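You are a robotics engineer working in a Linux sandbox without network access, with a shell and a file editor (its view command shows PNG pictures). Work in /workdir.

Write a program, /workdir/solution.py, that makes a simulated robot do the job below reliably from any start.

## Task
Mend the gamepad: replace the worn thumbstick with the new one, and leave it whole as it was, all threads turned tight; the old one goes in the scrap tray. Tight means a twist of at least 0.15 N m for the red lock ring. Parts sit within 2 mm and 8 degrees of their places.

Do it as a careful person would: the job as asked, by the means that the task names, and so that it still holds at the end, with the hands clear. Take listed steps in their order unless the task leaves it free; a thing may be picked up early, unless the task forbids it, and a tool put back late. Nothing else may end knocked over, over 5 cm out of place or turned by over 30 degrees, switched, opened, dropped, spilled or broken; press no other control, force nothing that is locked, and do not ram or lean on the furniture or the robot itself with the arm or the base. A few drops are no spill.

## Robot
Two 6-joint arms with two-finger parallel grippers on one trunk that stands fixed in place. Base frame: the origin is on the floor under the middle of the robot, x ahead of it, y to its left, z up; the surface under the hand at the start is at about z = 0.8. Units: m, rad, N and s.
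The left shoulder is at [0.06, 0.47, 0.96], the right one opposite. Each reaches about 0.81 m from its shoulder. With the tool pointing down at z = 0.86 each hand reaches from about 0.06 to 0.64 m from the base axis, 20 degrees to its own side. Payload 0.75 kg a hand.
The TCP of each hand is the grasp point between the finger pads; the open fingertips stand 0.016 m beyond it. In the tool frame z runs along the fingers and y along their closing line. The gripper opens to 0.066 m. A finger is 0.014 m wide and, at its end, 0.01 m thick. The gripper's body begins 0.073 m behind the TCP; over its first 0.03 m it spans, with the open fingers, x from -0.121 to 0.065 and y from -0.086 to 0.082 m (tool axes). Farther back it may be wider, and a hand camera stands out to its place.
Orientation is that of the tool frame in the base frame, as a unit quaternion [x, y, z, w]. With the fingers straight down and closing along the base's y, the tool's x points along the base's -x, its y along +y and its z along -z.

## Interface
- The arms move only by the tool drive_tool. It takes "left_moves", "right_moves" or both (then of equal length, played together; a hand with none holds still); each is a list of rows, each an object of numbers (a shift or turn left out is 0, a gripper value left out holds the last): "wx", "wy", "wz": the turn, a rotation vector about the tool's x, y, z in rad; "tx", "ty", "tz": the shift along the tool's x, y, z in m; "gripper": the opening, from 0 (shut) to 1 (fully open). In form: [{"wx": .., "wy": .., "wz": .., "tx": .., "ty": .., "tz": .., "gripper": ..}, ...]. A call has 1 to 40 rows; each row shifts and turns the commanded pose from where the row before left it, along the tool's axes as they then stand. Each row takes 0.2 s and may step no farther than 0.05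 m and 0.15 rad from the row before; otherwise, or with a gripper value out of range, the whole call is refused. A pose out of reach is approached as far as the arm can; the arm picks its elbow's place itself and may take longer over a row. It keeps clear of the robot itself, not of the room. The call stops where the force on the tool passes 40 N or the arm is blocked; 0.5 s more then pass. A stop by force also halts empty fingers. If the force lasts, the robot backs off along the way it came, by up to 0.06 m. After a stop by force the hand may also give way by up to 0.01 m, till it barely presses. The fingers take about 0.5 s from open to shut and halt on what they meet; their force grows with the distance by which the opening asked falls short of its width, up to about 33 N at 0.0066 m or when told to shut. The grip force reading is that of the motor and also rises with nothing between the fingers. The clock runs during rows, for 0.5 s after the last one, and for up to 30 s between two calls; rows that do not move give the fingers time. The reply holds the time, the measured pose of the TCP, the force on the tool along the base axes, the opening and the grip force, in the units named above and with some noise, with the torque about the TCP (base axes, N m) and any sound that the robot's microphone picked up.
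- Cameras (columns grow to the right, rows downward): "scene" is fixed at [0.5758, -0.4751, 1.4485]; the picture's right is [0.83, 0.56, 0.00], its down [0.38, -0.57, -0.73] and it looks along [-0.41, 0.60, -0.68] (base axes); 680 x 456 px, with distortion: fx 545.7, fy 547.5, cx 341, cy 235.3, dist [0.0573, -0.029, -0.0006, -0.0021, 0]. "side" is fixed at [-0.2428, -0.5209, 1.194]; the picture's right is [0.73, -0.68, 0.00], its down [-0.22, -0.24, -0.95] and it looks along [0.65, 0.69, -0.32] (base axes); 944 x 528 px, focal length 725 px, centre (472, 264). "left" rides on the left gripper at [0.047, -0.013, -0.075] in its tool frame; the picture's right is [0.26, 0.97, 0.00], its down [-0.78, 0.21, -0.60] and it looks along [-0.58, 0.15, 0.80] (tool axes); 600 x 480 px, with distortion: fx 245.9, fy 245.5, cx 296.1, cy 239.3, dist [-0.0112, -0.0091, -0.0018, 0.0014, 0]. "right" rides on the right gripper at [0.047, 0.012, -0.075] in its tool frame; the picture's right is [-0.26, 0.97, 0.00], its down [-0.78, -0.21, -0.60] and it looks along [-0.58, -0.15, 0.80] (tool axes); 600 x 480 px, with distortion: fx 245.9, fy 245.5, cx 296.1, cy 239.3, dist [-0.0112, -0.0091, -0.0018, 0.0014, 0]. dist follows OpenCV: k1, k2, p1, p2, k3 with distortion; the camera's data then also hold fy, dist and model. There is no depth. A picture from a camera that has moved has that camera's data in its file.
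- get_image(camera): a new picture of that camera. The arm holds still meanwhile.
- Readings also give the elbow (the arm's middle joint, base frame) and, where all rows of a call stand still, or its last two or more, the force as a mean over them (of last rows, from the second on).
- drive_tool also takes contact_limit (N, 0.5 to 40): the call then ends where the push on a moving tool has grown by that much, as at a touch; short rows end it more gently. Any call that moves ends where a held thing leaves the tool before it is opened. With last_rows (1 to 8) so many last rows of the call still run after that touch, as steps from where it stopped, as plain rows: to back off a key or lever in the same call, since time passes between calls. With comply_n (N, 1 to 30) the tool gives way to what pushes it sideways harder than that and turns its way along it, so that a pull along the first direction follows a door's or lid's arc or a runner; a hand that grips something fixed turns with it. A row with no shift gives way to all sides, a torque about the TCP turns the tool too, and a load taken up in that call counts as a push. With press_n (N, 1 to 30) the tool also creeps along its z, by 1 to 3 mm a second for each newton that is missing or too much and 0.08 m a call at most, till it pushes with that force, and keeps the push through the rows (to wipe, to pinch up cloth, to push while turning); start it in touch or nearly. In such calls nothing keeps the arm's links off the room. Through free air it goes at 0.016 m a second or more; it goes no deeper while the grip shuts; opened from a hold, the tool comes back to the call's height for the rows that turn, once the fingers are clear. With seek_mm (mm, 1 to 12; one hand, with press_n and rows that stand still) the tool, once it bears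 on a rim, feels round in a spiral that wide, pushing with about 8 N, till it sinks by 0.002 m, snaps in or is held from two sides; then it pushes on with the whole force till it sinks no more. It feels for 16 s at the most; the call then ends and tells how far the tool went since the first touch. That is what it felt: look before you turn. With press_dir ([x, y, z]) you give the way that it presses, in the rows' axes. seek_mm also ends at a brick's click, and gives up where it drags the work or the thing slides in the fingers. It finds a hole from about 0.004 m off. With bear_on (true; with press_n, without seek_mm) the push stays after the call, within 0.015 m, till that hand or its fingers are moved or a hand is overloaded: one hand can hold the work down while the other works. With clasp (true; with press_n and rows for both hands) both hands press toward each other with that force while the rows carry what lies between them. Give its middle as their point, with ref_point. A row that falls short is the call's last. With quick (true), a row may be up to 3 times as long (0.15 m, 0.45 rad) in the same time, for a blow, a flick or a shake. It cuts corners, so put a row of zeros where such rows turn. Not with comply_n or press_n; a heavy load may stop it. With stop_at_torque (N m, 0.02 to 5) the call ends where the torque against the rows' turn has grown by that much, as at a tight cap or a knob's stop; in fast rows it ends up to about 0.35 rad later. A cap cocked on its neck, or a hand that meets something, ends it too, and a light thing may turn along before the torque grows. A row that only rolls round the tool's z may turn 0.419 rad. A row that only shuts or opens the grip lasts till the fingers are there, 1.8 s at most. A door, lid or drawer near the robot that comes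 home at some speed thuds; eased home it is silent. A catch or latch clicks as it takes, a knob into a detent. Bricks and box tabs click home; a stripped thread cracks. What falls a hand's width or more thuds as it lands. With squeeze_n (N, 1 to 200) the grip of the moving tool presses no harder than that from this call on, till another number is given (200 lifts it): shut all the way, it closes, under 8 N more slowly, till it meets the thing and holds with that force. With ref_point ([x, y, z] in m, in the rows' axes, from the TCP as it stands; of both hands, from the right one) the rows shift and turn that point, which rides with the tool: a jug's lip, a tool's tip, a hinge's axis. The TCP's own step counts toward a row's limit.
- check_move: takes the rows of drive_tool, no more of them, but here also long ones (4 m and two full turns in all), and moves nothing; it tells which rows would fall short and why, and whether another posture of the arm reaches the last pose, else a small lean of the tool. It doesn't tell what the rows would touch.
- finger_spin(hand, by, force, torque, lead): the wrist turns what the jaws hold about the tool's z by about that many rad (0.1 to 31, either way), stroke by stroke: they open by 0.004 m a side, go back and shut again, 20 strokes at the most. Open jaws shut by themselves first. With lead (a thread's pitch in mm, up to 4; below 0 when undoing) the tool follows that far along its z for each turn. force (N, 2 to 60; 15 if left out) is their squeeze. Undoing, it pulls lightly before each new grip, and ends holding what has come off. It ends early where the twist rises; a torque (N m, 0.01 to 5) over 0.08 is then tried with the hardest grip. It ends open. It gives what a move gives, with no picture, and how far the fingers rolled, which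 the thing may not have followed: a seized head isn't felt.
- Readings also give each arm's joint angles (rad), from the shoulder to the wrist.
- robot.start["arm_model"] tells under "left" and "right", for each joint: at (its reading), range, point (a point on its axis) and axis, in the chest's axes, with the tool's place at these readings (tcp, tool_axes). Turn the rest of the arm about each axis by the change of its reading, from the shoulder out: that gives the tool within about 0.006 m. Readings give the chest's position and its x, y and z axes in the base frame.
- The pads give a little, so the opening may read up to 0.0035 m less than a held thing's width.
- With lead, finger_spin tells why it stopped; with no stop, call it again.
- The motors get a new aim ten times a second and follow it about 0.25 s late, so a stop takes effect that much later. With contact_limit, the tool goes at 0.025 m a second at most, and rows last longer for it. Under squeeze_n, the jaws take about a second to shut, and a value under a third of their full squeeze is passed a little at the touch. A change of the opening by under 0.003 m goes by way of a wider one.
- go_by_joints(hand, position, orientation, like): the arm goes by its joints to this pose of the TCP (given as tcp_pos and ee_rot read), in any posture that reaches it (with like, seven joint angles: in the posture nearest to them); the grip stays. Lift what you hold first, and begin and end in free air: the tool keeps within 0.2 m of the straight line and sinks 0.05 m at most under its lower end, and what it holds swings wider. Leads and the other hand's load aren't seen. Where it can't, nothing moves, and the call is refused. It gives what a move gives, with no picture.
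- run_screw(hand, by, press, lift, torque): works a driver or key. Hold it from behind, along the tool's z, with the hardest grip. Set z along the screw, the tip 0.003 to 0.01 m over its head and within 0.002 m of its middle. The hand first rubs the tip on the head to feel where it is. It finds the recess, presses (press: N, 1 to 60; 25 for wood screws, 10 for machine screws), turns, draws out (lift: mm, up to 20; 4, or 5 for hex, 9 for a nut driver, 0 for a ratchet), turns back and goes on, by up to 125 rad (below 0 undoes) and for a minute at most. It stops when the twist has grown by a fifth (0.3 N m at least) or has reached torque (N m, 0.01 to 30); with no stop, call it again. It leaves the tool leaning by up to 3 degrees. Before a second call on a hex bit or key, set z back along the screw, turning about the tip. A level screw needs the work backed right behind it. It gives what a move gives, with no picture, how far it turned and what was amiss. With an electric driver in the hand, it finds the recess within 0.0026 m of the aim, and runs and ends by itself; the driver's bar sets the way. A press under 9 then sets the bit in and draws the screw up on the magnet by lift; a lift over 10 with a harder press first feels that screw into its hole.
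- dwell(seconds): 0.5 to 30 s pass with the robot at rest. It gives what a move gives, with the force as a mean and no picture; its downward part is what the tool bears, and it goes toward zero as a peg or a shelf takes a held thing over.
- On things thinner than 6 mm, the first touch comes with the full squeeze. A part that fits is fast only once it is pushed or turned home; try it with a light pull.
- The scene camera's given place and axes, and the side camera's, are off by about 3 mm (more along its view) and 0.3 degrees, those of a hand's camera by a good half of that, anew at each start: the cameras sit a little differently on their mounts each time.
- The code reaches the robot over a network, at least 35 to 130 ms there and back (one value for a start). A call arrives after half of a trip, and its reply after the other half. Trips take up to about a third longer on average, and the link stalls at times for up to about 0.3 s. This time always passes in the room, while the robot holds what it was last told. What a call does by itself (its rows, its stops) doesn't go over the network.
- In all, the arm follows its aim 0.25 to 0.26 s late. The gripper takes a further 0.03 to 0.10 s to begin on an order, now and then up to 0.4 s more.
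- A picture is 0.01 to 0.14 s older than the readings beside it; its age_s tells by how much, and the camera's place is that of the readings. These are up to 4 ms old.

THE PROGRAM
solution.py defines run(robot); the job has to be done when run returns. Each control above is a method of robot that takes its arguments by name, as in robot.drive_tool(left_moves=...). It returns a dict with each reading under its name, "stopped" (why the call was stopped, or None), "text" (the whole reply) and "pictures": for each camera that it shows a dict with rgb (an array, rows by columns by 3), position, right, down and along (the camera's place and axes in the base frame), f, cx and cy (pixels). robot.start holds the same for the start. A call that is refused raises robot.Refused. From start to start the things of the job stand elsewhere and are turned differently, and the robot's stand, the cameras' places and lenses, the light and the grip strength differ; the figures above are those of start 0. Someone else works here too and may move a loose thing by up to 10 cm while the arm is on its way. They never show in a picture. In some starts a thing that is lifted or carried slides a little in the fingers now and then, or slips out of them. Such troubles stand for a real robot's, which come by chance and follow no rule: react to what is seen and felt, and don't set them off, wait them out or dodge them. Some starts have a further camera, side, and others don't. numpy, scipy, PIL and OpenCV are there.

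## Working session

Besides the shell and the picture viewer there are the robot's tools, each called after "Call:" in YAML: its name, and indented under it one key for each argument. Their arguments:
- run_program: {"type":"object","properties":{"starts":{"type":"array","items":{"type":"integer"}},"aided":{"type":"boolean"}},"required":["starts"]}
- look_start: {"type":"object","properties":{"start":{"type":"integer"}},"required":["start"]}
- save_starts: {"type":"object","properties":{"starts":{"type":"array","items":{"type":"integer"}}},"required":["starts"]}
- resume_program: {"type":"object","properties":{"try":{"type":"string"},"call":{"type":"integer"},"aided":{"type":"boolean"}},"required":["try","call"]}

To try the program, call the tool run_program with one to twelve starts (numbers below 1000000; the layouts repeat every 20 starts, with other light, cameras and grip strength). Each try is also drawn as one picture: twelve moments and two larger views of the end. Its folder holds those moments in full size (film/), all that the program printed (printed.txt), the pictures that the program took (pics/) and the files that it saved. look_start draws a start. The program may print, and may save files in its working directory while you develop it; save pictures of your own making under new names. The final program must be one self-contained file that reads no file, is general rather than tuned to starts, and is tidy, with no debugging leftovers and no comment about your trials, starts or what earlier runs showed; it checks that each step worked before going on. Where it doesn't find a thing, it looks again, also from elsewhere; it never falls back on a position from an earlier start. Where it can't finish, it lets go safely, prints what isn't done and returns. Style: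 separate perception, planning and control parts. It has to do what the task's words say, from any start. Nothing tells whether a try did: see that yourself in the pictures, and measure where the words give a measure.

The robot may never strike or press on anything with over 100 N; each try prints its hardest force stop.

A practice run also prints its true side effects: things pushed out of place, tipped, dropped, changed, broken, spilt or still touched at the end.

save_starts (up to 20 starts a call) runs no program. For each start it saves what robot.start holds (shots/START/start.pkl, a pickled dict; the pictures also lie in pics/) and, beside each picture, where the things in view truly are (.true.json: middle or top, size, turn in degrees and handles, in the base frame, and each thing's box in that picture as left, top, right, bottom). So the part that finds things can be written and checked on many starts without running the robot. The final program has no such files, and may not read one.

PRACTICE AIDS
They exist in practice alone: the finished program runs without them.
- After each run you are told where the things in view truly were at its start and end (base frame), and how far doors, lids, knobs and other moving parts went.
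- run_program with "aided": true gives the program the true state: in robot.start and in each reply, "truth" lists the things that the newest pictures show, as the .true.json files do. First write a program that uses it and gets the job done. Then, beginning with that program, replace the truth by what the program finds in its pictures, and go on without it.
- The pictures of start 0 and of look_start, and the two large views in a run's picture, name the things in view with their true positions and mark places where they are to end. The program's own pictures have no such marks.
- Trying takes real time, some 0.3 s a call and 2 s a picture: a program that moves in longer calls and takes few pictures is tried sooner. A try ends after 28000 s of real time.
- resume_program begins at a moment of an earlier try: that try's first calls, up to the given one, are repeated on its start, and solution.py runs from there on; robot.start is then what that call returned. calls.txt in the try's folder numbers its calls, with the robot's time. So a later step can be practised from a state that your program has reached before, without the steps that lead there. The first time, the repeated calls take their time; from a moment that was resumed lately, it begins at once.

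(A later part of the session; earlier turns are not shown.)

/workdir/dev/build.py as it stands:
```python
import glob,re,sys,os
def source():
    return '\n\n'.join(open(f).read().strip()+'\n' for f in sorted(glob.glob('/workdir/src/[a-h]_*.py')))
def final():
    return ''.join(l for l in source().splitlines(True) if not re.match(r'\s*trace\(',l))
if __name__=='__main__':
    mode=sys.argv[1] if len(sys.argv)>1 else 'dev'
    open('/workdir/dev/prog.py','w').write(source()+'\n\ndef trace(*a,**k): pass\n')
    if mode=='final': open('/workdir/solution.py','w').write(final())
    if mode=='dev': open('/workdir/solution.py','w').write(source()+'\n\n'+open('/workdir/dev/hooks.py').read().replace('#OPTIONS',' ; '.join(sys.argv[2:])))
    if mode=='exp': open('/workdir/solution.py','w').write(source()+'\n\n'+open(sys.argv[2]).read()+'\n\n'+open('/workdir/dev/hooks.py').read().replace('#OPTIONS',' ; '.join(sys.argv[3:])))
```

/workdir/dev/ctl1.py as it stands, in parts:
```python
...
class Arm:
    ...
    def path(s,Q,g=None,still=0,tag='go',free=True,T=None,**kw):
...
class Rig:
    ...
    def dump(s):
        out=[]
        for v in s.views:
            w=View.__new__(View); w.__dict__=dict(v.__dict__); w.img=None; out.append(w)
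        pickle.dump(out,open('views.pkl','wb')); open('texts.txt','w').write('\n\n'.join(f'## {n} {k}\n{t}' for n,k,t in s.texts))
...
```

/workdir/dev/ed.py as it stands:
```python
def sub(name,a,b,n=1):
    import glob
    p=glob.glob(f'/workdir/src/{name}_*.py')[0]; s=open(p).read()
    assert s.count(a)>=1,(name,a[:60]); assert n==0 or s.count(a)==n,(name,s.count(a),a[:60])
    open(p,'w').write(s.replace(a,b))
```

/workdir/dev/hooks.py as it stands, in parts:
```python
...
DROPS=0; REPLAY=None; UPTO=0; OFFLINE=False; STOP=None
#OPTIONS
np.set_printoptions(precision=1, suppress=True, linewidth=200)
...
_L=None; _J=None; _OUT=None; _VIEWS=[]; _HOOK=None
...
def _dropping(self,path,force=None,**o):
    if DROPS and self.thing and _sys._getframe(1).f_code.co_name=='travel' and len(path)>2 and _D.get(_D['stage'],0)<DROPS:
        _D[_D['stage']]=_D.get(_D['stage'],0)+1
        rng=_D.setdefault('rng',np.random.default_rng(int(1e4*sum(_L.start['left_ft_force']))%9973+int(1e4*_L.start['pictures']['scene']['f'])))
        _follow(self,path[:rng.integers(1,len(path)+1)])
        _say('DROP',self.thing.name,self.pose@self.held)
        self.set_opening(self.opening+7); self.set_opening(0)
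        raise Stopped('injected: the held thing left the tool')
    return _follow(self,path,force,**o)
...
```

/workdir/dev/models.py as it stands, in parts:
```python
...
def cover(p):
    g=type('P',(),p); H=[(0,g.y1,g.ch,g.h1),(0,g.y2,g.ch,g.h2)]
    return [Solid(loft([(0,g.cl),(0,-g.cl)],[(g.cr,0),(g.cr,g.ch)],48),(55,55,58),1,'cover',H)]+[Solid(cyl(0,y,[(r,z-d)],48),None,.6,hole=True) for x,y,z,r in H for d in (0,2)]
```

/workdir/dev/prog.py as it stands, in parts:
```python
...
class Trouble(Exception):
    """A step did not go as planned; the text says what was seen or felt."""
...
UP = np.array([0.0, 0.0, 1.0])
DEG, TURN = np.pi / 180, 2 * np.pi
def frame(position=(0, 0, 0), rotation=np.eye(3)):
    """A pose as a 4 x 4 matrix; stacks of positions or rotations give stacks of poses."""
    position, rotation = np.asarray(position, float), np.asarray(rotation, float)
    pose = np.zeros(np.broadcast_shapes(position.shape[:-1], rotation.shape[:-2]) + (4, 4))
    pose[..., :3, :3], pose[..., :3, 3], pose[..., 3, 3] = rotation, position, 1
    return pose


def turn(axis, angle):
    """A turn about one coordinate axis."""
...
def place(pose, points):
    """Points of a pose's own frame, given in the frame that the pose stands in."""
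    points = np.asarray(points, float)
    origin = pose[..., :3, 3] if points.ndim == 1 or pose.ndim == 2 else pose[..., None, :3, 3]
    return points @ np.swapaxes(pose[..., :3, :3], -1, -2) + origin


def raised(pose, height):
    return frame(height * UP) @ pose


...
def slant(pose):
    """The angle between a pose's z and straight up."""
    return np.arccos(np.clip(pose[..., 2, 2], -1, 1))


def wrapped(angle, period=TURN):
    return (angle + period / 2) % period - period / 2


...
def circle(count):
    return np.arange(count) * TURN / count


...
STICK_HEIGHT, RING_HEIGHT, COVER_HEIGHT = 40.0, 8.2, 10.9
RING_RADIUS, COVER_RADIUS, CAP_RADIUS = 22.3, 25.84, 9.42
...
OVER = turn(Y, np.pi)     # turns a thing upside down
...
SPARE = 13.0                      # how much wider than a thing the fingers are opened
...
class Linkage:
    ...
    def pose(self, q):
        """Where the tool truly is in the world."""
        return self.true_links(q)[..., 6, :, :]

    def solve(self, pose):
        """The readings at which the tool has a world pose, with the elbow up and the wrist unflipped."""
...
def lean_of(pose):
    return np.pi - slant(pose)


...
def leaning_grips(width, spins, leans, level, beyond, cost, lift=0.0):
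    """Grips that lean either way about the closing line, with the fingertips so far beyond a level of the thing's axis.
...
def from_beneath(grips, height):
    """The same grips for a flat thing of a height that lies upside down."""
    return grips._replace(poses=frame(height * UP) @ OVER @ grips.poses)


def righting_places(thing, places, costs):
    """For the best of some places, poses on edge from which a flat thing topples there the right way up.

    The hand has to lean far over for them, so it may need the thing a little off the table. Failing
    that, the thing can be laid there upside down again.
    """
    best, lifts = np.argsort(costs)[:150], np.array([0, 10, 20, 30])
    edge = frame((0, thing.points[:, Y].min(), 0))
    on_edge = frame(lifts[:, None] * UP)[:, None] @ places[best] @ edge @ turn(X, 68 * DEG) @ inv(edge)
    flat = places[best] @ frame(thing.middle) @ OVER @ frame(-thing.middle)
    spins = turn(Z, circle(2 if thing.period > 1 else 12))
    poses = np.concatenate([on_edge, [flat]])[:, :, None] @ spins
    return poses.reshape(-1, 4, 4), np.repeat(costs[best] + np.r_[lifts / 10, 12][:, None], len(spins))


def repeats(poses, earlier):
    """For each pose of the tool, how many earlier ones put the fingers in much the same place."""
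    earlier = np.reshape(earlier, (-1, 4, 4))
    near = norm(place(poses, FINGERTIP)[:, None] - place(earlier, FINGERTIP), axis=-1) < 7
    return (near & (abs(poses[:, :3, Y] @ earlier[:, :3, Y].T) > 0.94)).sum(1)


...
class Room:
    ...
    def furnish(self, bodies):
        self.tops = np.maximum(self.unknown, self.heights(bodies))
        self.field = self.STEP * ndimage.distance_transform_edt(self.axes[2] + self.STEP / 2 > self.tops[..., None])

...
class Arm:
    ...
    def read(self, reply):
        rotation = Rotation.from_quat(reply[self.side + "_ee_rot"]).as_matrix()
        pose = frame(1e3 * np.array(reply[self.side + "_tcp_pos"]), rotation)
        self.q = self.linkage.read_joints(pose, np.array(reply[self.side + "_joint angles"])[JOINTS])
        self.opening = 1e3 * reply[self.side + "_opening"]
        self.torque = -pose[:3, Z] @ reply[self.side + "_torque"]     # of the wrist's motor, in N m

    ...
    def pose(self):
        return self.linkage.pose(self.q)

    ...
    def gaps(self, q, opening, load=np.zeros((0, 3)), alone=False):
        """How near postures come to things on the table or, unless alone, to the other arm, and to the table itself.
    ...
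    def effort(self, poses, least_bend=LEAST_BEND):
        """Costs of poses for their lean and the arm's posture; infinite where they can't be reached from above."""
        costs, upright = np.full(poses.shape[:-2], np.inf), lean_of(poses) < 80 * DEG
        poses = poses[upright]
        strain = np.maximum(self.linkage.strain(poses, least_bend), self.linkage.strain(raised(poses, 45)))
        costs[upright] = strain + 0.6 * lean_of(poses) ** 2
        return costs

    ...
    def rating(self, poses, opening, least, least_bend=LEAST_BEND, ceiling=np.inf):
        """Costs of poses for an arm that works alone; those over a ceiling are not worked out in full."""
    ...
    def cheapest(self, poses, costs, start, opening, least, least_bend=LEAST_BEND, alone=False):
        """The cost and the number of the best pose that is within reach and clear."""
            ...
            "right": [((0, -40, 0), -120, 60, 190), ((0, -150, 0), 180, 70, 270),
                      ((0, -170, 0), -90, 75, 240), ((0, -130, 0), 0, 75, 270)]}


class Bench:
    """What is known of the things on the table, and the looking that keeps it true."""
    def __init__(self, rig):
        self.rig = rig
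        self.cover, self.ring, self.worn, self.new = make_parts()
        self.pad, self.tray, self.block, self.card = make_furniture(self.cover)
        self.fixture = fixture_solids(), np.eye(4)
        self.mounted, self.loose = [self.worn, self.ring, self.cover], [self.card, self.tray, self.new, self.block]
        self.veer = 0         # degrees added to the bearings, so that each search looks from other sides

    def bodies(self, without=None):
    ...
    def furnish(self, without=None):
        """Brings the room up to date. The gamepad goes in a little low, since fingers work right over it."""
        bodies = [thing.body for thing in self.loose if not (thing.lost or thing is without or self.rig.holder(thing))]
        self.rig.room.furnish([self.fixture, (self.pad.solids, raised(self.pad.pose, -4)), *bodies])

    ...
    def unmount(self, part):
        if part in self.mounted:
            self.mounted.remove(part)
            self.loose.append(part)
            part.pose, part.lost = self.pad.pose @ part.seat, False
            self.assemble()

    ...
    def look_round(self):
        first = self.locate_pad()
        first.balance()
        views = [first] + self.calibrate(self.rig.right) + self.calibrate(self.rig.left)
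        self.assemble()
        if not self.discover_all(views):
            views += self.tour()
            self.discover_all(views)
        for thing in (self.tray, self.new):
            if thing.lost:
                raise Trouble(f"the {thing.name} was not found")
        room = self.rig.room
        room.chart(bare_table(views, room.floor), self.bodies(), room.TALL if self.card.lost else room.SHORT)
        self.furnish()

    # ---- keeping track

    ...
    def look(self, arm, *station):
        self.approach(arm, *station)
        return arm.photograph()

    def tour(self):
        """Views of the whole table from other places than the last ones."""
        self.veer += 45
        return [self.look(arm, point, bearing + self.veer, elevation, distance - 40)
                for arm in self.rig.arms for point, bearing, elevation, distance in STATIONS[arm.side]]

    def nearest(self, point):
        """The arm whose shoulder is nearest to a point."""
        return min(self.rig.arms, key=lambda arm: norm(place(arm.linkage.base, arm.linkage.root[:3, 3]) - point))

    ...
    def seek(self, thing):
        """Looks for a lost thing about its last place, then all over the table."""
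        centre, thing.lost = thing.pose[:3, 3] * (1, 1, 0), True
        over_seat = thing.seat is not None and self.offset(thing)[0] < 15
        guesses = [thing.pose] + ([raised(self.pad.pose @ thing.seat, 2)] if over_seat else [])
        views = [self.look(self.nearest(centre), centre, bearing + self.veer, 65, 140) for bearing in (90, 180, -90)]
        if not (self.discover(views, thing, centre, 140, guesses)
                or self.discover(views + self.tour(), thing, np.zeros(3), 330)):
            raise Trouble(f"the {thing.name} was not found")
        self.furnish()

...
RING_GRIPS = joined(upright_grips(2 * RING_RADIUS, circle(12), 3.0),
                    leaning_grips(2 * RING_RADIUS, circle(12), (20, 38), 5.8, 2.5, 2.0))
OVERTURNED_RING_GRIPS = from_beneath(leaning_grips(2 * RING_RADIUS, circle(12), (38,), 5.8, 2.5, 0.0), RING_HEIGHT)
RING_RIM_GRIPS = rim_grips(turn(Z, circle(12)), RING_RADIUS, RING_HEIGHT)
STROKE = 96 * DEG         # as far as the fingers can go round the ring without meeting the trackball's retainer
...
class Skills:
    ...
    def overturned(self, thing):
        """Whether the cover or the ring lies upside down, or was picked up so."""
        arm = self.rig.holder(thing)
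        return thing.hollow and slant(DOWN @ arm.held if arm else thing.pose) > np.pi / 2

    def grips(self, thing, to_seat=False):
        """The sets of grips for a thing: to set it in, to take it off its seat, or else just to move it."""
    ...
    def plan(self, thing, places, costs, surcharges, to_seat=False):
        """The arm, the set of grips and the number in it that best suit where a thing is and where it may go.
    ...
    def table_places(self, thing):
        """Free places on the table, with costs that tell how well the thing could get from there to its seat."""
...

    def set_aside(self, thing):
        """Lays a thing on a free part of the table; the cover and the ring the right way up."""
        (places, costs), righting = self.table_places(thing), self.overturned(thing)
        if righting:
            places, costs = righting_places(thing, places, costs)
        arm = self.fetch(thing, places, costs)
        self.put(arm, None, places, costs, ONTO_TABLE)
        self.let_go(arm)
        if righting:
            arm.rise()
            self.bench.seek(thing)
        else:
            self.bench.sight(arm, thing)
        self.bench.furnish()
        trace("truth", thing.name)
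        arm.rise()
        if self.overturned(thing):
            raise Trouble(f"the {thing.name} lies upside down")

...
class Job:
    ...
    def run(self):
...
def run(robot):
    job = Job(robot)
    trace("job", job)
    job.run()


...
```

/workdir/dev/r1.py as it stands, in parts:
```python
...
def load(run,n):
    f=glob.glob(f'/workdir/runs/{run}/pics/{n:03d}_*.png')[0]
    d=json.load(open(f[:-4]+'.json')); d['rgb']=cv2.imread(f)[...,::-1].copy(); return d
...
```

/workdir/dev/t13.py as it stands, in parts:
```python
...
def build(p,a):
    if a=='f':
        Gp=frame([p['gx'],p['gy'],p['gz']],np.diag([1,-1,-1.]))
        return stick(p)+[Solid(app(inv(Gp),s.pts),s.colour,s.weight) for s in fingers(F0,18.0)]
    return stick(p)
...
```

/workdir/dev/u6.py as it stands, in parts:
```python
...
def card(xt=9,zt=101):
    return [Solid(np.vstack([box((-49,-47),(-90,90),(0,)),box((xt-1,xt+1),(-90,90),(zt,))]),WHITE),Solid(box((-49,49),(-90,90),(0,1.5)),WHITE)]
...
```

View /workdir/pics/a.png

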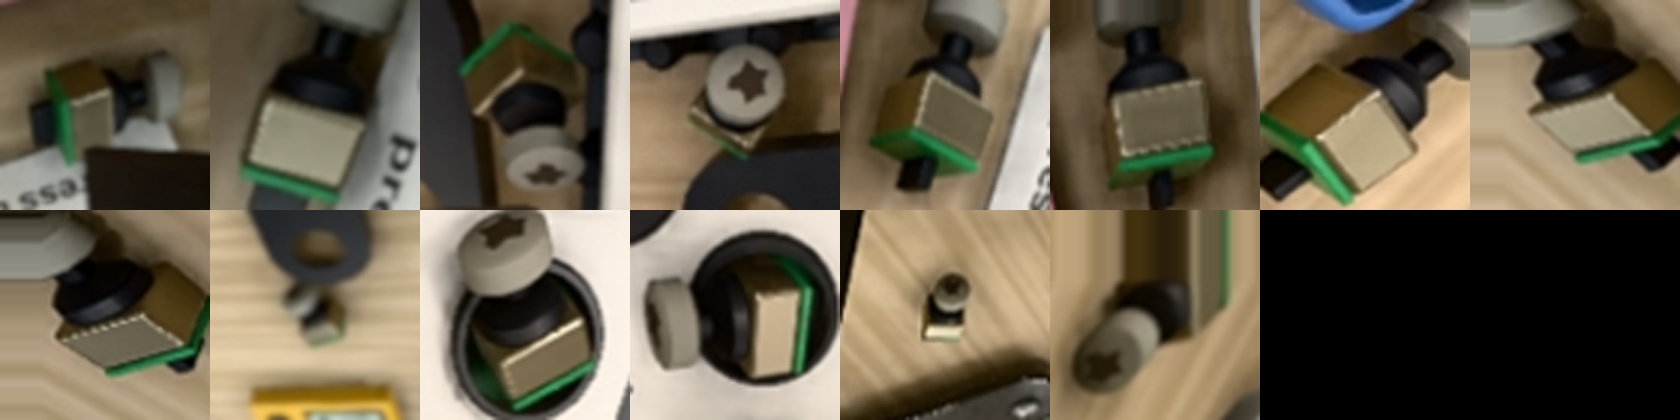

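```bash
cd /workdir/dev; python - <<'EOF'
from ed import sub
sub('f','''((0, -130, 0), 0, 75, 270)]}
''','''((0, -130, 0), 0, 75, 270)]}
# How far from a lost thing's last place one search after the other looks closely.
ROAMING = np.array([(0, 0), (0, 0), (170, 0), (140, 140), (140, -140), (0, 190), (0, -190)])
''')
sub('f','''        self.veer = 0         # degrees added to the bearings, so that each search looks from other sides
''','''        self.tours = 0        # since a thing was last found again; after each, the search looks from other sides
''')
sub('f','''        self.veer += 45
        return [self.look(arm, point, bearing + self.veer, elevation, distance - 40)''','''        self.tours += 1
        return [self.look(arm, point, bearing + 45 * self.tours, elevation, distance - 40)''')
sub('f','''        centre, thing.lost = thing.pose[:3, 3] * (1, 1, 0), True
''','''        centre, thing.lost = np.r_[thing.pose[:2, 3] + ROAMING[self.tours % len(ROAMING)], 0], True
''')
sub('f','''        views = [self.look(self.nearest(centre), centre, bearing + self.veer, 65, 140) for bearing in (90, 180, -90)]
''','''        bearings = np.array([90, 180, -90]) + 45 * self.tours
        views = [self.look(self.nearest(centre), centre, bearing, 65, 140) for bearing in bearings]
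''')
sub('f','''            raise Trouble(f"the {thing.name} was not found")
        self.furnish()
''','''            raise Trouble(f"the {thing.name} was not found")
        self.tours = 0
        self.furnish()
''')
sub('f','''room.TALL if self.card.lost else room.SHORT)
        self.furnish()
''','''room.TALL if self.card.lost else room.SHORT)
        self.tours = 0
        self.furnish()
''')
s=open('hooks.py').read()
s=s.replace("if DROPS and self.thing and","if DROPS and (not REPLAY or _L.n<UPTO) and self.thing and")
open('hooks.py','w').write(s)
EOF
python lint.py 120; cd ..; sed -n 88,96p runs/052_start307/calls.txt | cut -c1-120;  python dev/build.py dev DROPS=1 "REPLAY='052_start307'" UPTO=91 "STOP='remove_ring'"
```

```text
2178 lines; over 120: 0 over 130: 0
88 139.7 s drive_tool
89 139.8 s get_image
90 143.5 s drive_tool
91 143.5 s get_image
92 175.9 s drive_tool
93 176.0 s get_image
94 177.9 s drive_tool
95 178.0 s get_image
96 179.5 s drive_tool
```

```bash
cd /workdir/dev; python - <<'EOF'
from ed import sub
sub('f','''        self.tours = 0        # since a thing was last found again; after each, the search looks from other sides
''','''        self.veer = 0         # degrees added to the bearings, so that each search looks from other sides
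''')
sub('f','''        self.tours += 1
        return [self.look(arm, point, bearing + 45 * self.tours, elevation, distance - 40)''','''        self.veer += 45
        return [self.look(arm, point, bearing + self.veer, elevation, distance - 40)''')
sub('f','''        centre, thing.lost = np.r_[thing.pose[:2, 3] + ROAMING[self.tours % len(ROAMING)], 0], True
''','''        centre = np.r_[thing.pose[:2, 3] + ROAMING[thing.searches % len(ROAMING)], 0]
        thing.lost, thing.searches = True, thing.searches + 1
''')
sub('f','''        bearings = np.array([90, 180, -90]) + 45 * self.tours
        views = [self.look(self.nearest(centre), centre, bearing, 65, 140) for bearing in bearings]
''','''        views = [self.look(self.nearest(centre), centre, bearing + self.veer, 65, 140) for bearing in (90, 180, -90)]
''')
sub('f','''        self.tours = 0
''','',2)
sub('b','''        self.pose, self.lost = np.eye(4), True
''','''        self.pose, self.lost, self.searches = np.eye(4), True, 0                    # searches since it was last seen
''')
sub('b','''        self.pose, self.lost = pose @ turn(Z, wrapped(spin, self.period) - spin), False
''','''        self.pose, self.lost, self.searches = pose @ turn(Z, wrapped(spin, self.period) - spin), False, 0
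''')
EOF
python lint.py 120; cd ..; python dev/build.py dev DROPS=1 "REPLAY='052_start307'" UPTO=91 "STOP='remove_ring'"
```

```text
2176 lines; over 120: 0 over 130: 0
```

Call:
resume_program:
  try: "052_start307"
  call: 91
  aided: true

```text
start 307: the program ran to its end; ended at 567 s after 331 calls; force stops 0; side effects: none; picture: runs/053_start307/film.png
truly, at the start (base frame, m): new thumbstick middle [0.233, 0.086, 0.82], turned 49.0 degrees; red lock ring middle [0.313, 0.171, 0.835], turned -90.0 degrees; black oval cover middle [0.313, 0.145, 0.837], turned -90.0 degrees; worn thumbstick middle [0.313, 0.171, 0.836], turned -90.0 degrees; pad scrap top [0.282, -0.103, 0.804], turned -90.0 degrees; spare part block middle [0.275, -0.007, 0.806], turned -90.0 degrees; repair card middle [0.387, -0.072, 0.85], turned -90.0 degrees; scrap tray middle [0.282, -0.103, 0.811], turned -90.0 degrees; white gamepad middle [0.317, 0.145, 0.826], turned -90.0 degrees; steel parts dish middle [0.55, -0.08, 0.821], turned -90.0 degrees; white trackball middle [0.43, 0.261, 0.818], turned -87.0 degrees; blue parts tray middle [0.43, 0.261, 0.808], turned -87.0 degrees; kitchen scale tare button middle [0.514, 0.385, 0.819], slid to -0.0 (shut 0.0, open 0.002); white battery cell middle [0.629, 0.05, 0.807], turned -90.0 degrees; cell tester key middle [0.638, 0.142, 0.818], slid to -0.0 (shut 0.0, open 0.002); purple battery cell middle [0.659, 0.05, 0.807], turned -90.0 degrees
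truly, at the end (base frame, m): new thumbstick middle [0.233, 0.086, 0.82], turned 49.0 degrees; red lock ring middle [0.312, 0.171, 0.835], turned -90.0 degrees; black oval cover middle [0.451, 0.144, 0.806], turned -89.0 degrees; worn thumbstick middle [0.312, 0.171, 0.836], turned -90.0 degrees; pad scrap top [0.282, -0.103, 0.804], turned -90.0 degrees; white trackball middle [0.43, 0.261, 0.818], turned -87.0 degrees; blue parts tray middle [0.43, 0.261, 0.808], turned -87.0 degrees; white gamepad middle [0.316, 0.144, 0.826], turned -90.0 degrees; kitchen scale tare button middle [0.514, 0.385, 0.819], slid to -0.0 (shut 0.0, open 0.002); scrap tray middle [0.282, -0.103, 0.811], turned -90.0 degrees; repair card middle [0.387, -0.072, 0.85], turned -90.0 degrees; kitchen scale middle [0.6, 0.44, 0.809], turned -90.0 degrees
truly, parts that move: kitchen scale tare button slides from 0 (shut) to 2 (open) mm: -0 at the start, -0 to -0 on the way, -0 at the end; cell tester key slides from 0 (shut) to 2 (open) mm: -0 at the start, -0 to -0 on the way, -0 at the end; sprung contact slides from 0 (shut) to 5 (open) mm: -0 at the start, -0 to -0 on the way, -0 at the end
remove cover: injected: the held thing left the tool
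remove cover: something is in the way of the fingers at the cover
remove cover: something is in the way of the fingers at the cover
remove cover: the cover lies upside down
remove cover: the cover lies upside down
remove cover: the cover lies upside down
remove cover: the cover lies upside down
remove cover: the cover lies upside down
remove cover: the cover lies upside down
Not done: remove cover, remove ring, scrap worn stick, plug in new stick, screw ring tight, press cover on.
calls 422 pics 75 real 533 cpu 60 sim 567.1
```

```bash
cd /workdir; awk '$1>=91' runs/053_start307/trace.txt | grep -v " pic \|  fit " | cut -c1-130 | sed -n 1,125p
```

```text
91 find cover 0.45 0.18 [78.1  2.2 46.3] h-0.7 s9.3 681
91 find cover 0.88 0.99 [121.5  -6.6  10.6] h-172.7 s179.3 606
91 plan cover left 12.65 51.68 [121.6  -6.5  20.2] h-82.7 s179.3
92    l [121.8  -5.3  65.7] h98 l1 err [ 0.2  1.3 -1.4]  F [ 2.8 -2.4 -0.4] op65.8 
94    l [116.4  -5.4  35.8] h85 l9 err [ 0.   2.6 -1.7]  F [-2.7  3.4 -1.1] op65.8 
95    l [115.7  -7.4  35.3] h85 l9 err [-0.2  0.3 -0.6]  F [-0.3  1.2 -0.3] op65.8 
96    l [115.7  -7.6  35.5] h85 l9 err [-0.6  0.4 -2.1]  F [-1.3  1.3 -0.8] op65.8 
98    l [118.3  -7.7  26.6] h84 l11 err [ 0.4 -0.5 -1.3]  F [ 2.3 -1.6  0.3] op65.8 
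99    l [117.7  -7.1  26.6] h84 l11 err [ 0.  -0.1  0. ]  F [-2.8  2.1  0.2] op65.8 
100    l [118.1  -7.3  23.2] h84 l11 err [ 0.2 -0.1 -0.9] push0 F [-5.2  5.9  3.6] op65.8 
101    l [118.3  -7.3  23.1] h84 l11 err [ 0.5 -0.1  2.4] push0 F [-4.5  4.5  8.5] op65.2 
102    l [118.5  -7.4  22.9] h84 l11 err [ 0.9 -0.5  3.5] push-1 F [-1.5  0.8 10.1] op64.8 
103    l [118.5  -7.6  22.9] h84 l11 err [ 1.2 -0.9  5. ] push-2 F [-5.8  4.6 10.6] op64.7 
104    l [118.5  -7.7  22.9] h84 l10 err [ 1.5 -1.3  6.2] push-3 F [-5.2  5.1 12.2] op64.7 
105    l [118.   -7.8  23. ] h84 l11 err [-0.5 -0.1  0.1] push0 F [-2.   1.7  4.2] op65.6 
106    l [116.6  -7.   65.9] h84 l11 err [-1.4  0.8 -5.1]  F [ 3.7 -2.4 -1.3] op66.0 
107    l [116.7  -6.6  67.7] h84 l11 err [-1.3  1.2 -3.3]  F [-0.7  1.2 -2.8] op66.0 
107 TROUBLE something is in the way of the fingers at the cover
108    l [116.8  -6.7  66.1] h84 l11 err [ 0.1 -0.1 -1.6] push0 F [ 6.2 -5.3  0.8] op66.0 
109    l [116.7  -6.6  65.8] h84 l11 err [-0.1  0.1 -0.3] push0 F [ 7.  -6.3  0.4] op66.0 
110    l [116.6  -6.9  70.3] h84 l11 err [-0.1 -0.3 -1.4]  F [ 0.4 -1.  -0.7] op66.0 
110 plan cover left 12.64 51.68 [117.9  -7.1  15.9] h-96.4 s169.5
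111    l [117.2  -8.   73.8] h84 l11 err [-0.6 -0.9 -1.1]  F [-2.6  2.8 -0.8] op66.0 
113    l [116.7  -8.2  36.1] h85 l9 err [ 0.4 -0.2 -1.4]  F [ 2.2 -2.5 -0.6] op66.0 
115    l [114.9  -6.5  25.7] h85 l6 err [-0.7 -0.1 -2.6]  F [ 2.5 -2.5 -2.6] op66.0 
116    l [115.1  -6.6  29.5] h86 l6 err [-0.6 -0.3  1.3]  F [ 2.6 -2.2 -0.7] op66.0 
117    l [116.3  -7.   27.4] h86 l5 err [ 0.7 -0.7  0.4] push0 F [-0.3  1.3  2.1] op66.0 
118    l [114.3  -5.9  22.8] h86 l6 err [-1.2  0.5 -2.1] push0 F [-4.2  4.2  1. ] op66.0 
119    l [114.9  -6.   19.5] h86 l6 err [-0.7  0.4 -0.8] push0 F [-8.2  6.6  3.7] op65.7 
120    l [115.3  -6.3  19.3] h86 l6 err [-0.3  0.1  2.3] push0 F [-7.7  7.   9.5] op64.9 
121    l [115.2  -6.6  19.3] h86 l6 err [ 0.1 -0.4  3.7] push-1 F [-8.5  7.9 10.6] op64.4 
122    l [115.3  -6.8  19.1] h87 l6 err [ 0.7 -0.9  4.7] push-2 F [-0.6 -0.1 15. ] op64.5 
123    l [115.2  -6.9  19.1] h87 l6 err [ 1.1 -1.3  6.2] push-3 F [-4.8  3.8 12.7] op64.6 
124    l [114.8  -7.1  19.2] h87 l6 err [-0.5 -0.2  0.2] push0 F [ 3.6 -3.9  3.4] op65.2 
125    l [114.1  -7.   66.9] h87 l6 err [-0.6  0.1 -0.3]  F [-0.6  0.4 -1.9] op65.7 
125 TROUBLE something is in the way of the fingers at the cover
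126    l [114.2  -7.   66.9] h87 l6 err [0.1 0.  0. ] push0 F [ 1.  -1.5  0. ] op65.7 
127    l [114.2  -7.   67. ] h87 l6 err [ 0.  -0.   0.1] push0 F [ 1.5 -2.4 -0.6] op65.7 
128    l [114.5  -7.2  72.5] h87 l6 err [ 0.3 -0.2 -0.5]  F [ 4.7 -4.7  0.2] op65.7 
128 plan cover left 12.89 51.68 [115.6  -6.4  16.3] h-94.5 s174.3
129    l [115.7  -6.4  68. ] h86 l6 err [ 0.1 -0.  -1.3]  F [ 6.1 -6.1  0.7] op65.7 
131    l [115.1  -7.2  42. ] h86 l0 err [ 0.8 -0.2 -0.8]  F [-0.2 -0.5 -1.4] op65.7 
133    l [116.3  -7.9  32.6] h86 l1 err [ 1.9 -0.7 -0.2]  F [ 2.3 -1.7 -0.4] op65.7 
134    l [115.5  -7.2  32.4] h86 l1 err [ 1.  -0.  -0.2]  F [ 2.  -1.5 -0.8] op65.7 
135    l [115.2  -7.3  32.4] h86 l1 err [ 0.7 -0.1  0. ]  F [ 3.3 -3.5 -1.6] op65.7 
136    l [114.4  -6.7  29.7] h86 l0 err [-0.1  0.5 -0.2] push0 F [-0.8  1.5  2.3] op65.7 
137    l [113.9  -6.7  26.1] h86 l0 err [-0.6  0.5 -1.1] push0 F [-3.9  4.1  2. ] op65.7 
138    l [114.6  -7.3  24.3] h86 l0 err [-0.1 -0.1  0.7] push0 F [-2.7  3.4  2.9] op65.7 
139    l [115.1  -7.7  22.8] h86 l0 err [ 0.5 -0.5  1. ] push0 F [-1.8  1.4  2.5] op65.7 
140    l [113.8  -6.7  21.2] h86 l0 err [-0.9  0.5  0.4] push0 F [ 1.7 -0.8  2.4] op65.7 
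141    l [113.2  -6.3  20.6] h86 l0 err [-0.6  0.5 -0.6] push0 F [ 5.5 -4.9 -1.7] op65.7 
142    l [113.9  -6.9  20.2] h86 l0 err [-0.7  0.2 -0.4]  F [ 5.4 -5.2 -1.5] op65.7 
143    l [113.8  -6.9  20.3] h86 l0 err [0. 0. 0.] push0 F [ 3.9 -2.6  0.2] op50.8 
143 TRUTH cover [114.  -7.   6.] -4.00 180
144    l [112.8  -5.9  40.1] h86 l0 err [-1.   1.  -0.1]  F [ 3.2 -2.4 -0.8] op50.8 
145    l [112.7  -4.3  69.3] h86 l0 err [-0.1  1.6 -0.8]  F [ 7.4 -4.7 -0.2] op50.8 
147    l [133.8   1.8  72. ] h90 l1 err [-1.3  1.8 -0.5]  F [-3.8  3.8 -2.6] op50.8 
149    l [133.6   0.5  32.3] h90 l0 err [-1.9  0.8 -0.1]  F [-0.4 -0.9 -0.4] op50.8 
150 aside [ 2.1 -0.9  0. ] -2.66
150 TRUTH cover [134.   0.  18.] 0.00 179
151    l [132.5   1.4  30.4] h90 l1 err [-0.7  0.6  0.6] push0 F [ 1.3 -1.5  2.3] op50.8 
152    l [131.    2.4  28.2] h90 l1 err [-1.   0.6  0.3] push0 F [ 1.  -1.4  2.3] op50.8 
153    l [129.1   4.   25.1] h90 l1 err [-1.9  1.6 -3.1] push0 F [ 6.3 -6.9 -1.6] op50.8 
154    l [132.2   1.3  23.8] h90 l0 err [ 0.7 -0.3  1.1] push0 F [ 0.2 -1.4  2.8] op50.8 
155    l [134.8   0.2  22.2] h90 l1 err [0.3 0.  0.9] push0 F [-0.9  1.   1.6] op50.8 
156    l [135.4   0.2  20.5] h90 l1 err [0.4 0.1 0.8] push0 F [-0.4  0.9  4.9] op50.8 
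157    l [135.7  -0.   20. ] h90 l1 err [ 0.7 -0.2  2.1] push0 F [ 0.9 -0.1  8.8] op50.8 
158    l [135.8   0.   20. ] h90 l1 err [ 1.3 -0.5  3.7] push-1 F [ 4.  -4.   9.4] op50.8 
159    l [135.4   0.2  20. ] h90 l1 err [ 1.5 -0.7  5.1] push-2 F [-0.9  1.4  8.1] op50.8 
160    l [135.4   0.3  20. ] h90 l1 err [ 2.  -1.1  6.4] push-3 F [ 1.1  0.  10.9] op50.8 
161    l [135.1   0.3  19.9] h90 l1 err [-0.3 -0.  -0.1] push0 F [ 6.5 -4.1  1.7] op50.8 
162 put cover height 0.34 [-0.  -0.  -0.3]
162 TRUTH cover [135.  -1.   6.] 0.00 180
163    l [135.    0.4  20. ] h90 l1 err [-0.1  0.1  0.1] push0 F [ 6.1 -5.8 -0.7] op50.8 
164    l [135.    0.6  20.1] h90 l1 err [0. 0. 0.] push0 F [-2.7  1.5 -0.7] op64.0 
165    l [133.3  -0.6  41.5] h90 l1 err [-1.7 -1.2 -0.6]  F [ 4.  -2.8  0.1] op64.0 
166    l [132.7  -0.4  64.9] h90 l1 err [-0.6  0.2 -0.6]  F [ 3.4 -2.5  0. ] op64.0 
167    l [133.   -0.4  64.9] h90 l1 err [0. 0. 0.] push0 F [-2.5  1.2  0.1] op64.0 
168    l [163.1  51.1 128.6] h-30 l24 err [-0.3  1.6  0.8]  F [-0.1  0.  -1.7] op64.0 
170    l [163.2  51.  128.8] h-30 l24 err [0. 0. 0.] push0 F [-0.4 -0.5 -0.3] op64.0 
171    l [107.8 -15.2 137.6] h-31 l12 err [-2.  -0.8  0.6]  F [ 3.6 -2.   0. ] op64.0 
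173    l [107.8 -15.1 137.6] h-31 l12 err [0. 0. 0.] push0 F [ 2.9 -3.9  0.4] op64.0 
174    l [118.2 -24.8 136.1] h90 l12 err [-2.2  0.3 -0.8]  F [-1.4  1.  -0.9] op64.0 
175 find cover 0.89 0.97 [135.4  -0.3  10.8] h0.1 s179.6 735
175 TRUTH cover [135.  -1.   6.] 0.00 180
175 TROUBLE the cover lies upside down
176    l [118.3 -24.8 136.3] h91 l12 err [ 0.1 -0.1  0.2] push0 F [ 4.8 -5.   1.8] op64.0 
177    l [118.3 -24.8 136.3] h91 l12 err [-0. -0. -0.] push0 F [ 2.5 -3.2  0.9] op64.0 
178    l [118.2 -24.7 136.3] h91 l12 err [0. 0. 0.] push0 F [ 2.8 -2.5  0.3] op64.0 
178 plan cover left 12.48 51.68 [135.3  -0.3  20.4] h-89.9 s179.6
179    l [118.1 -24.7 136.3] h91 l12 err [0. 0. 0.] push0 F [ 2.6 -2.  -0.4] op64.0 
180    l [135.6   1.3  67.1] h90 l0 err [ 0.3  1.6 -0.3]  F [-2.9  1.7 -0.7] op64.0 
182    l [133.8   0.7  42.3] h90 l1 err [-1.   0.7 -0.5]  F [-3.8  3.2 -1.8] op64.0 
184    l [134.7  -0.   32.5] h90 l1 err [-0.1  0.1 -0.5]  F [-4.2  3.4 -0.5] op64.0 
185    l [136.3  -1.3  30.4] h90 l1 err [ 1.4 -1.1  0.4] push0 F [-0.8  1.8  2.5] op64.0 
186    l [134.9  -0.7  27.3] h90 l1 err [-0.1 -0.5 -0.6] push0 F [-0.8  0.1  1.8] op64.0 
187    l [134.    0.1  22.3] h90 l0 err [-1.   0.3 -2.5] push0 F [-6.2  5.8  1.9] op64.0 
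188    l [134.7  -0.6  20.7] h90 l0 err [-0.3 -0.4 -0.2] push0 F [-2.7  2.6  1.9] op64.0 
189    l [134.8  -0.7  20.7] h90 l0 err [ 0.1 -0.1  0. ] push0 F [-2.4  2.1 -1. ] op64.0 
190    l [134.8  -0.8  20.7] h90 l0 err [0. 0. 0.] push0 F [ 2.8 -2.5  0.9] op50.6 
190 TRUTH cover [135.  -1.   6.] 0.00 180
191    l [134.3  -0.3  39.2] h90 l0 err [-0.5  0.5 -1.6]  F [-1.3  0.6 -2.5] op50.6 
192    l [133.6  -0.2  68.4] h90 l0 err [-0.7  0.1 -0.7]  F [ 2.6 -1.9 -1.2] op50.6 
194    l [133.4  -0.8  73.1] h90 l0 err [-1.7 -0.2 -0.1]  F [ 0.   1.5 -1.3] op50.6 
196    l [134.2  -0.   33. ] h90 l1 err [-1.2  0.9  0.1]  F [-2.5  2.4 -2.1] op50.6 
197 aside [ 1.5 -1.1  0. ] -2.86
197 TRUTH cover [134.   0.  18.] 0.00 179
198    l [133.6   0.7  32. ] h90 l1 err [-0.1  0.3  1.5] push0 F [ 1.8 -0.2  3.3] op50.6 
199    l [132.9   1.   30.7] h90 l1 err [-0.2 -0.1  1.2] push0 F [ 1.  -0.6  2.9] op50.6 
200    l [133.2   0.9  30.1] h90 l1 err [ 0.7 -0.5  1.9] push0 F [ 0.6 -0.6  2.5] op50.6 
201    l [131.6   2.1  25.5] h90 l1 err [-0.7  0.5 -1.3] push-1 F [-5.1  4.1  0.3] op50.6 
202    l [131.6   2.1  25.5] h90 l1 err [0. 0. 0.] push0 F [-1.4  0.7 -2.3] op50.6 
203    l [135.1  -0.9  24.3] h90 l0 err [ 1.1 -0.7  1.3] push0 F [-1.4  1.4  2.7] op50.6 
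204    l [134.7  -0.3  21.1] h90 l1 err [-0.5  0.2 -0.7] push0 F [-7.   4.2  2.6] op50.6 
205    l [135.5  -1.2  20.9] h90 l0 err [ 0.4 -0.7  2.3] push0 F [-3.3  3.5  5.5] op50.6 
206    l [135.6  -1.2  20.8] h90 l0 err [ 1.  -1.   3.8] push-1 F [-3.6  2.6  7. ] op50.6 
207    l [135.8  -1.2  20.7] h90 l0 err [ 1.7 -1.4  4.9] push-2 F [-2.1  1.6  8.8] op50.6 
208    l [135.7  -1.1  20.7] h90 l0 err [ 2.2 -1.6  6.4] push-3 F [-1.2  0.6 10.9] op50.6 
209    l [135.6  -1.2  20.8] h90 l0 err [-0.1 -0.1  0. ] push0 F [ 1.8 -1.  -0.7] op50.6 
210 put cover height 0.67 [-0.5  0.7 -0.7]
210 TRUTH cover [136.  -1.   6.] 0.00 180
211    l [135.6  -1.2  20.9] h90 l0 err [ 0.  -0.   0.1] push0 F [-3.3  2.3 -1.4] op50.6 
212    l [135.9  -1.5  20.7] h90 l0 err [0. 0. 0.] push0 F [-0.7  1.3  0.6] op62.9 
213    l [136.6  -2.   42.8] h90 l0 err [ 0.6 -0.5  0. ]  F [ 3.5 -2.8 -0.5] op62.9 
214    l [137.2  -2.5  68.2] h90 l0 err [ 0.6 -0.5  1.4]  F [-4.   3.1 -2. ] op62.9 
```

```bash
cd /workdir; awk '$1>=91 && $1<=135' runs/053_start307/trace.txt | grep "  fit " | cut -c1-130; cat > /tmp/dbg.py <<'EOF'
import sys,io,contextlib,types,pickle,numpy as np
sys.path.insert(0,'/workdir/dev'); import build
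src=build.source()+'\n\n'+open('/workdir/dev/hooks.py').read().replace('#OPTIONS',f"DROPS=1; REPLAY='052_start307'; UPTO=91; OFFLINE=True")
M=types.ModuleType('prog'); sys.modules['prog']=M; exec(src,M.__dict__)
with contextlib.redirect_stdout(io.StringIO()): M.run(None)
J=M._J; J.rig.robot=None
pickle.dump(J,open('/tmp/J307.pkl','wb'))
EOF
OMP_NUM_THREADS=1 python /tmp/dbg.py; python dev/build.py lib; cat > /tmp/dbg2.py <<'EOF'
import sys,pickle; sys.path.insert(0,'/workdir/dev')
from prog import *
np.set_printoptions(precision=1,suppress=True,linewidth=200)
J=pickle.load(open('/tmp/J307.pkl','rb')); H=J.hands; th=J.cover
print(th.pose)
places,costs=righting_places(th,*H.table_places(th)); ok=slant(places)<2
J.bench.furnish(th); g=H.grips(th)[0]
resting=raised(th.pose,max(0,-place(th.pose,th.points)[:,Z].min()))
for arm in J.rig.arms:
  for k,p in enumerate(g.poses):
    take=resting@p; puts=places[ok]@p
    e=arm.effort(puts); f=np.isfinite(e)
    gap,h=arm.gaps(arm.linkage.solve(puts[f]),64.7,alone=True) if f.any() else (np.array([-99]),)*2
    g0,h0=arm.gaps(arm.linkage.solve(take),64.7,alone=True)
    print(arm.side,k,'take lean',round(lean_of(take)/DEG),'effort',round(float(arm.effort(take[None])[0]),1),'gap',round(g0),round(h0),'| put lean',round(lean_of(puts).min()/DEG),'reach',f.sum(),'best gap',gap.max().round(),'h',h.max().round(),'both',((gap>-2)&(h>0)).sum())
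EOF
OMP_NUM_THREADS=1 python /tmp/dbg2.py
```

```text
93   fit cover 0.64 348 [115.2  -7.    6.1] h-4.1 s170.8 [-6.2 -0.4  4.6  6.4 -6.2 11.8]
97   fit cover 0.58 397 [116.4  -6.3   6.5] h-5.7 s169.5 [ 1.  -0.9 -0.5 -1.1 -2.1  1.7]
112   fit cover 0.66 350 [115.2  -6.9   6. ] h-4.0 s171.4 [-1.   0.8  0.6  1.1  2.9 -1.9]
114   fit cover 0.62 382 [115.   -5.7   6.7] h-4.2 s174.3 [-0.4 -1.3 -0.5 -1.7  2.4  0. ]
130   fit cover 0.94 353 [114.4  -7.   11.1] h-4.2 s179.8 [-0.8  1.1 -4.5 -3.9  4.5 -0.1]
132   fit cover 0.92 386 [114.6  -7.2  11.2] h-4.2 s179.3 [ 0.3  0.2 -0.  -0.1  0.5 -0. ]
[[  1.    0.1  -0.  121.5]
 [  0.1  -1.   -0.   -6.6]
 [ -0.    0.   -1.   10.6]
 [  0.    0.    0.    1. ]]
left 0 take lean 1 effort 0.0 gap 9 4 | put lean 112 reach 0 best gap -99 h -99 both 0
left 1 take lean 1 effort 0.0 gap 9 4 | put lean 112 reach 0 best gap -99 h -99 both 0
left 2 take lean 38 effort 0.3 gap -12 2 | put lean 74 reach 291 best gap 84.0 h -15.0 both 0
left 3 take lean 38 effort inf gap 8 2 | put lean 74 reach 291 best gap 84.0 h -15.0 both 0
left 4 take lean 20 effort 0.1 gap 6 3 | put lean 92 reach 0 best gap -99 h -99 both 0
left 5 take lean 20 effort 0.2 gap 8 3 | put lean 92 reach 0 best gap -99 h -99 both 0
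left 6 take lean 20 effort 0.3 gap 9 3 | put lean 92 reach 0 best gap -99 h -99 both 0
left 7 take lean 20 effort 0.1 gap 5 3 | put lean 92 reach 0 best gap -99 h -99 both 0
left 8 take lean 38 effort inf gap -7 2 | put lean 74 reach 274 best gap 86.0 h 32.0 both 207
left 9 take lean 38 effort 0.3 gap -12 2 | put lean 74 reach 274 best gap 86.0 h 32.0 both 207
right 0 take lean 1 effort inf gap -12 -4 | put lean 112 reach 0 best gap -99 h -99 both 0
right 1 take lean 1 effort inf gap -12 -4 | put lean 112 reach 0 best gap -99 h -99 both 0
right 2 take lean 38 effort inf gap -12 -1 | put lean 74 reach 18 best gap -12.0 h -15.0 both 0
right 3 take lean 38 effort inf gap -5 1 | put lean 74 reach 18 best gap -12.0 h -15.0 both 0
right 4 take lean 20 effort inf gap -12 -6 | put lean 92 reach 0 best gap -99 h -99 both 0
right 5 take lean 20 effort inf gap -12 -1 | put lean 92 reach 0 best gap -99 h -99 both 0
right 6 take lean 20 effort inf gap -12 -1 | put lean 92 reach 0 best gap -99 h -99 both 0
right 7 take lean 20 effort inf gap -12 -6 | put lean 92 reach 0 best gap -99 h -99 both 0
right 8 take lean 38 effort inf gap -12 2 | put lean 74 reach 20 best gap 4.0 h 32.0 both 3
right 9 take lean 38 effort inf gap -12 1 | put lean 74 reach 20 best gap 4.0 h 32.0 both 3
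```

```bash
cd /workdir/dev; python - <<'EOF'
from ed import sub
s=open('/workdir/src/d_planning.py').read()
a=s.index('def righting_places('); b=s.index('def repeats(')
new='''def tipping_places(thing, places):
    """For each place, poses on edge from which a flat thing topples there the right way up, and their costs.

    The hand has to lean far over for them, so it may need the thing a little off the table.
    """
    edge, lifts = frame((0, thing.points[:, Y].min(), 0)), np.array([0, 10, 20, 30])
    stances = frame(lifts[:, None] * UP)[:, None] @ edge @ turn(X, 68 * DEG) @ inv(edge) @ turn(Z, circle(12))
    stances = stances[:, ::6 if thing.period > 1 else 1]
    return places[:, None] @ stances.reshape(-1, 4, 4), np.repeat(lifts / 10, stances.shape[1])


'''
open('/workdir/src/d_planning.py','w').write(s[:a]+new+s[b:])
sub('g','''    def set_aside(self, thing):
        """Lays a thing on a free part of the table; the cover and the ring the right way up."""
        (places, costs), righting = self.table_places(thing), self.overturned(thing)
        if righting:
            places, costs = righting_places(thing, places, costs)
''','''    def righting_places(self, thing):
        """Places for an overturned thing: on edge or, failing that, flat again where it can be taken for tipping."""
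        places, costs = self.table_places(thing)
        best, grips = np.argsort(costs)[:150], self.grips(thing)[0]
        on_edge, lift_costs = tipping_places(thing, places[best])
        flat, onward = places @ frame(thing.middle) @ OVER @ frame(-thing.middle), np.full(len(places), 8.0)
        for arm, grip in product(self.rig.arms, grips.poses[grips.poses[:, Z, X] < -0.5]):
            onward = np.minimum(onward, arm.rating(flat @ grip, grips.width + SPARE, 2, ceiling=onward))
        return (np.concatenate([on_edge.reshape(-1, 4, 4), flat]),
                np.r_[(costs[best, None] + lift_costs).ravel(), costs + 12 + onward])

    def set_aside(self, thing):
        """Lays a thing on a free part of the table; the cover and the ring the right way up."""
        righting = self.overturned(thing)
        places, costs = self.righting_places(thing) if righting else self.table_places(thing)
''')
sub('g','''OVERTURNED_RING_GRIPS = from_beneath(leaning_grips(2 * RING_RADIUS, circle(12), (38,), 5.8, 2.5, 0.0), RING_HEIGHT)
''','''OVERTURNED_RING_GRIPS = from_beneath(RING_GRIPS, RING_HEIGHT)
''')
EOF
python lint.py 120; python build.py lib; cat > /tmp/dbg3.py <<'EOF'
import sys,pickle,time; sys.path.insert(0,'/workdir/dev')
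from prog import *
np.set_printoptions(precision=1,suppress=True,linewidth=200)
J=pickle.load(open('/tmp/J307.pkl','rb')); H=J.hands
cover_pose=J.cover.pose
J.bench.unmount(J.ring)
for th in (J.cover,J.ring):
  rng=np.random.default_rng(1)
  for xy in [(121,-6),(20,150),(-20,180),(110,100),(-90,60),(60,130)]:
    th.pose=frame((*xy,2*th.middle[2]))@turn(Z,rng.uniform(0,6))@OVER; out=[]
    for it in range(3):
        t=time.time(); places,costs=H.righting_places(th)
        try: arm,grips,n=H.plan(th,places,costs,dict.fromkeys(J.rig.arms,0.0))
        except Trouble as e: out.append('none'); break
        c,k=arm.cheapest(places@grips.poses[n],costs,arm.pose,grips.width+SPARE,-2,alone=True); P=places[k]
        out.append(f'{arm.side[0]} lean{lean_of(th.pose@grips.poses[n])/DEG:.0f} -> {P[:3,3]} s{slant(P)/DEG:.0f} low{place(P,th.points)[:,2].min():.0f} {time.time()-t:.0f}s')
        if slant(P)<2: break
        th.pose=P
    print(th.name,xy,' | '.join(out),flush=True)
  J.cover.pose=frame((10,170,0))@turn(Z,1.57) if 0 else frame((140,-10,0))
  J.cover.lost=True
EOF
OMP_NUM_THREADS=1 python /tmp/dbg3.py
```

```text
2182 lines; over 120: 0 over 130: 0
cover (121, -6) l lean0 -> [ 15.  180.   10.9] s180 low-0 2s | l lean38 -> [135.  -62.4  48. ] s68 low0 2s
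cover (20, 150) l lean38 -> [ -7.9 157.1  48. ] s68 low0 2s
cover (-20, 180) l lean0 -> [ 60.  210.   10.9] s180 low-0 1s | l lean38 -> [ 52.9 217.9  48. ] s68 low0 2s
cover (110, 100) l lean20 -> [ -0.  180.   10.9] s180 low-0 1s | l lean38 -> [ -7.9 157.1  48. ] s68 low0 2s
cover (-90, 60) l lean20 -> [  0.  180.   10.9] s180 low-0 2s | l lean38 -> [ -7.9 157.1  48. ] s68 low0 2s
cover (60, 130) none
lock ring (121, -6) l lean0 -> [  0.  150.    8.2] s180 low-0 4s | l lean0 -> [120.  -45.    8.2] s180 low-0 4s | l lean0 -> [  0.  150.    8.2] s180 low-0 3s
lock ring (20, 150) l lean0 -> [-30.  150.    8.2] s180 low-0 4s | l lean0 -> [  0.  150.    8.2] s180 low-0 5s | l lean0 -> [120.  -45.    8.2] s180 low-0 4s
lock ring (-20, 180) l lean0 -> [ -0.  150.    8.2] s180 low-0 4s | l lean0 -> [120.  -45.    8.2] s180 low-0 4s | l lean0 -> [ -0.  150.    8.2] s180 low-0 4s
lock ring (110, 100) l lean38 -> [-15.  180.    8.2] s180 low-0 4s | l lean0 -> [ -0.  150.    8.2] s180 low-0 4s | l lean0 -> [120.  -45.    8.2] s180 low-0 3s
lock ring (-90, 60) l lean20 -> [-15.  150.    8.2] s180 low-0 3s | l lean0 -> [120.  -45.    8.2] s180 low-0 3s | l lean0 -> [ -0.  150.    8.2] s180 low-0 3s
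lock ring (60, 130) l lean0 -> [  0.  150.    8.2] s180 low-0 4s | l lean0 -> [120.  -45.    8.2] s180 low-0 4s | l lean0 -> [  0.  150.    8.2] s180 low-0 4s
```

```bash
cd /workdir/dev; cat > /tmp/dbg2.py <<'EOF'
import sys,pickle; sys.path.insert(0,'/workdir/dev')
from prog import *
np.set_printoptions(precision=1,suppress=True,linewidth=200)
J=pickle.load(open('/tmp/J307.pkl','rb')); H=J.hands; th=J.ring; J.bench.unmount(th); J.cover.lost=True
th.pose=frame((0,150,8.2))@OVER
places,costs=H.righting_places(th); ok=slant(places)<2
J.bench.furnish(th); g=H.grips(th)[0]; arm=J.rig.left
for k,p in enumerate(g.poses):
    if p[Z,X]>-0.5: continue
    take=th.pose@p; puts=places[ok]@p
    e=arm.effort(puts); f=np.isfinite(e)
    gap,h=arm.gaps(arm.linkage.solve(puts[f]),57.6,alone=True) if f.any() else (np.array([-99]),)*2
    g0,h0=arm.gaps(arm.linkage.solve(take),57.6,alone=True)
    print(arm.side,k,'cost',g.costs[k].round(1),'take lean',round(lean_of(take)/DEG),'effort',round(float(arm.effort(take[None])[0]),1),'gap',round(g0),round(h0),'| put lean',round(lean_of(puts).min()/DEG),'reach',f.sum(),'best gap',gap.max().round(),'h',h.max().round(),'both',((gap>-2)&(h>0)).sum())
EOF
OMP_NUM_THREADS=1 python /tmp/dbg2.py
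```

```text
left 48 cost 2.3 take lean 38 effort 0.3 gap -12 0 | put lean 74 reach 649 best gap 62.0 h 5.0 both 21
left 49 cost 2.3 take lean 38 effort 0.3 gap -4 0 | put lean 74 reach 649 best gap 62.0 h 5.0 both 21
left 50 cost 2.3 take lean 38 effort 0.3 gap 22 0 | put lean 74 reach 649 best gap 62.0 h 5.0 both 21
left 51 cost 2.3 take lean 38 effort 0.3 gap 35 0 | put lean 74 reach 649 best gap 62.0 h 5.0 both 21
left 52 cost 2.3 take lean 38 effort 0.5 gap 33 0 | put lean 74 reach 649 best gap 62.0 h 5.0 both 21
left 53 cost 2.3 take lean 38 effort inf gap 18 0 | put lean 74 reach 649 best gap 62.0 h 5.0 both 21
left 54 cost 2.3 take lean 38 effort inf gap 2 0 | put lean 74 reach 649 best gap 62.0 h 5.0 both 21
left 55 cost 2.3 take lean 38 effort inf gap -9 0 | put lean 74 reach 649 best gap 62.0 h 5.0 both 21
left 56 cost 2.3 take lean 38 effort 0.3 gap -8 0 | put lean 74 reach 649 best gap 62.0 h 5.0 both 21
left 57 cost 2.3 take lean 38 effort 0.3 gap -12 0 | put lean 74 reach 649 best gap 62.0 h 5.0 both 21
left 58 cost 2.3 take lean 38 effort 0.3 gap -12 0 | put lean 74 reach 649 best gap 62.0 h 5.0 both 21
left 59 cost 2.3 take lean 38 effort 0.3 gap -12 0 | put lean 74 reach 649 best gap 62.0 h 5.0 both 21
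```

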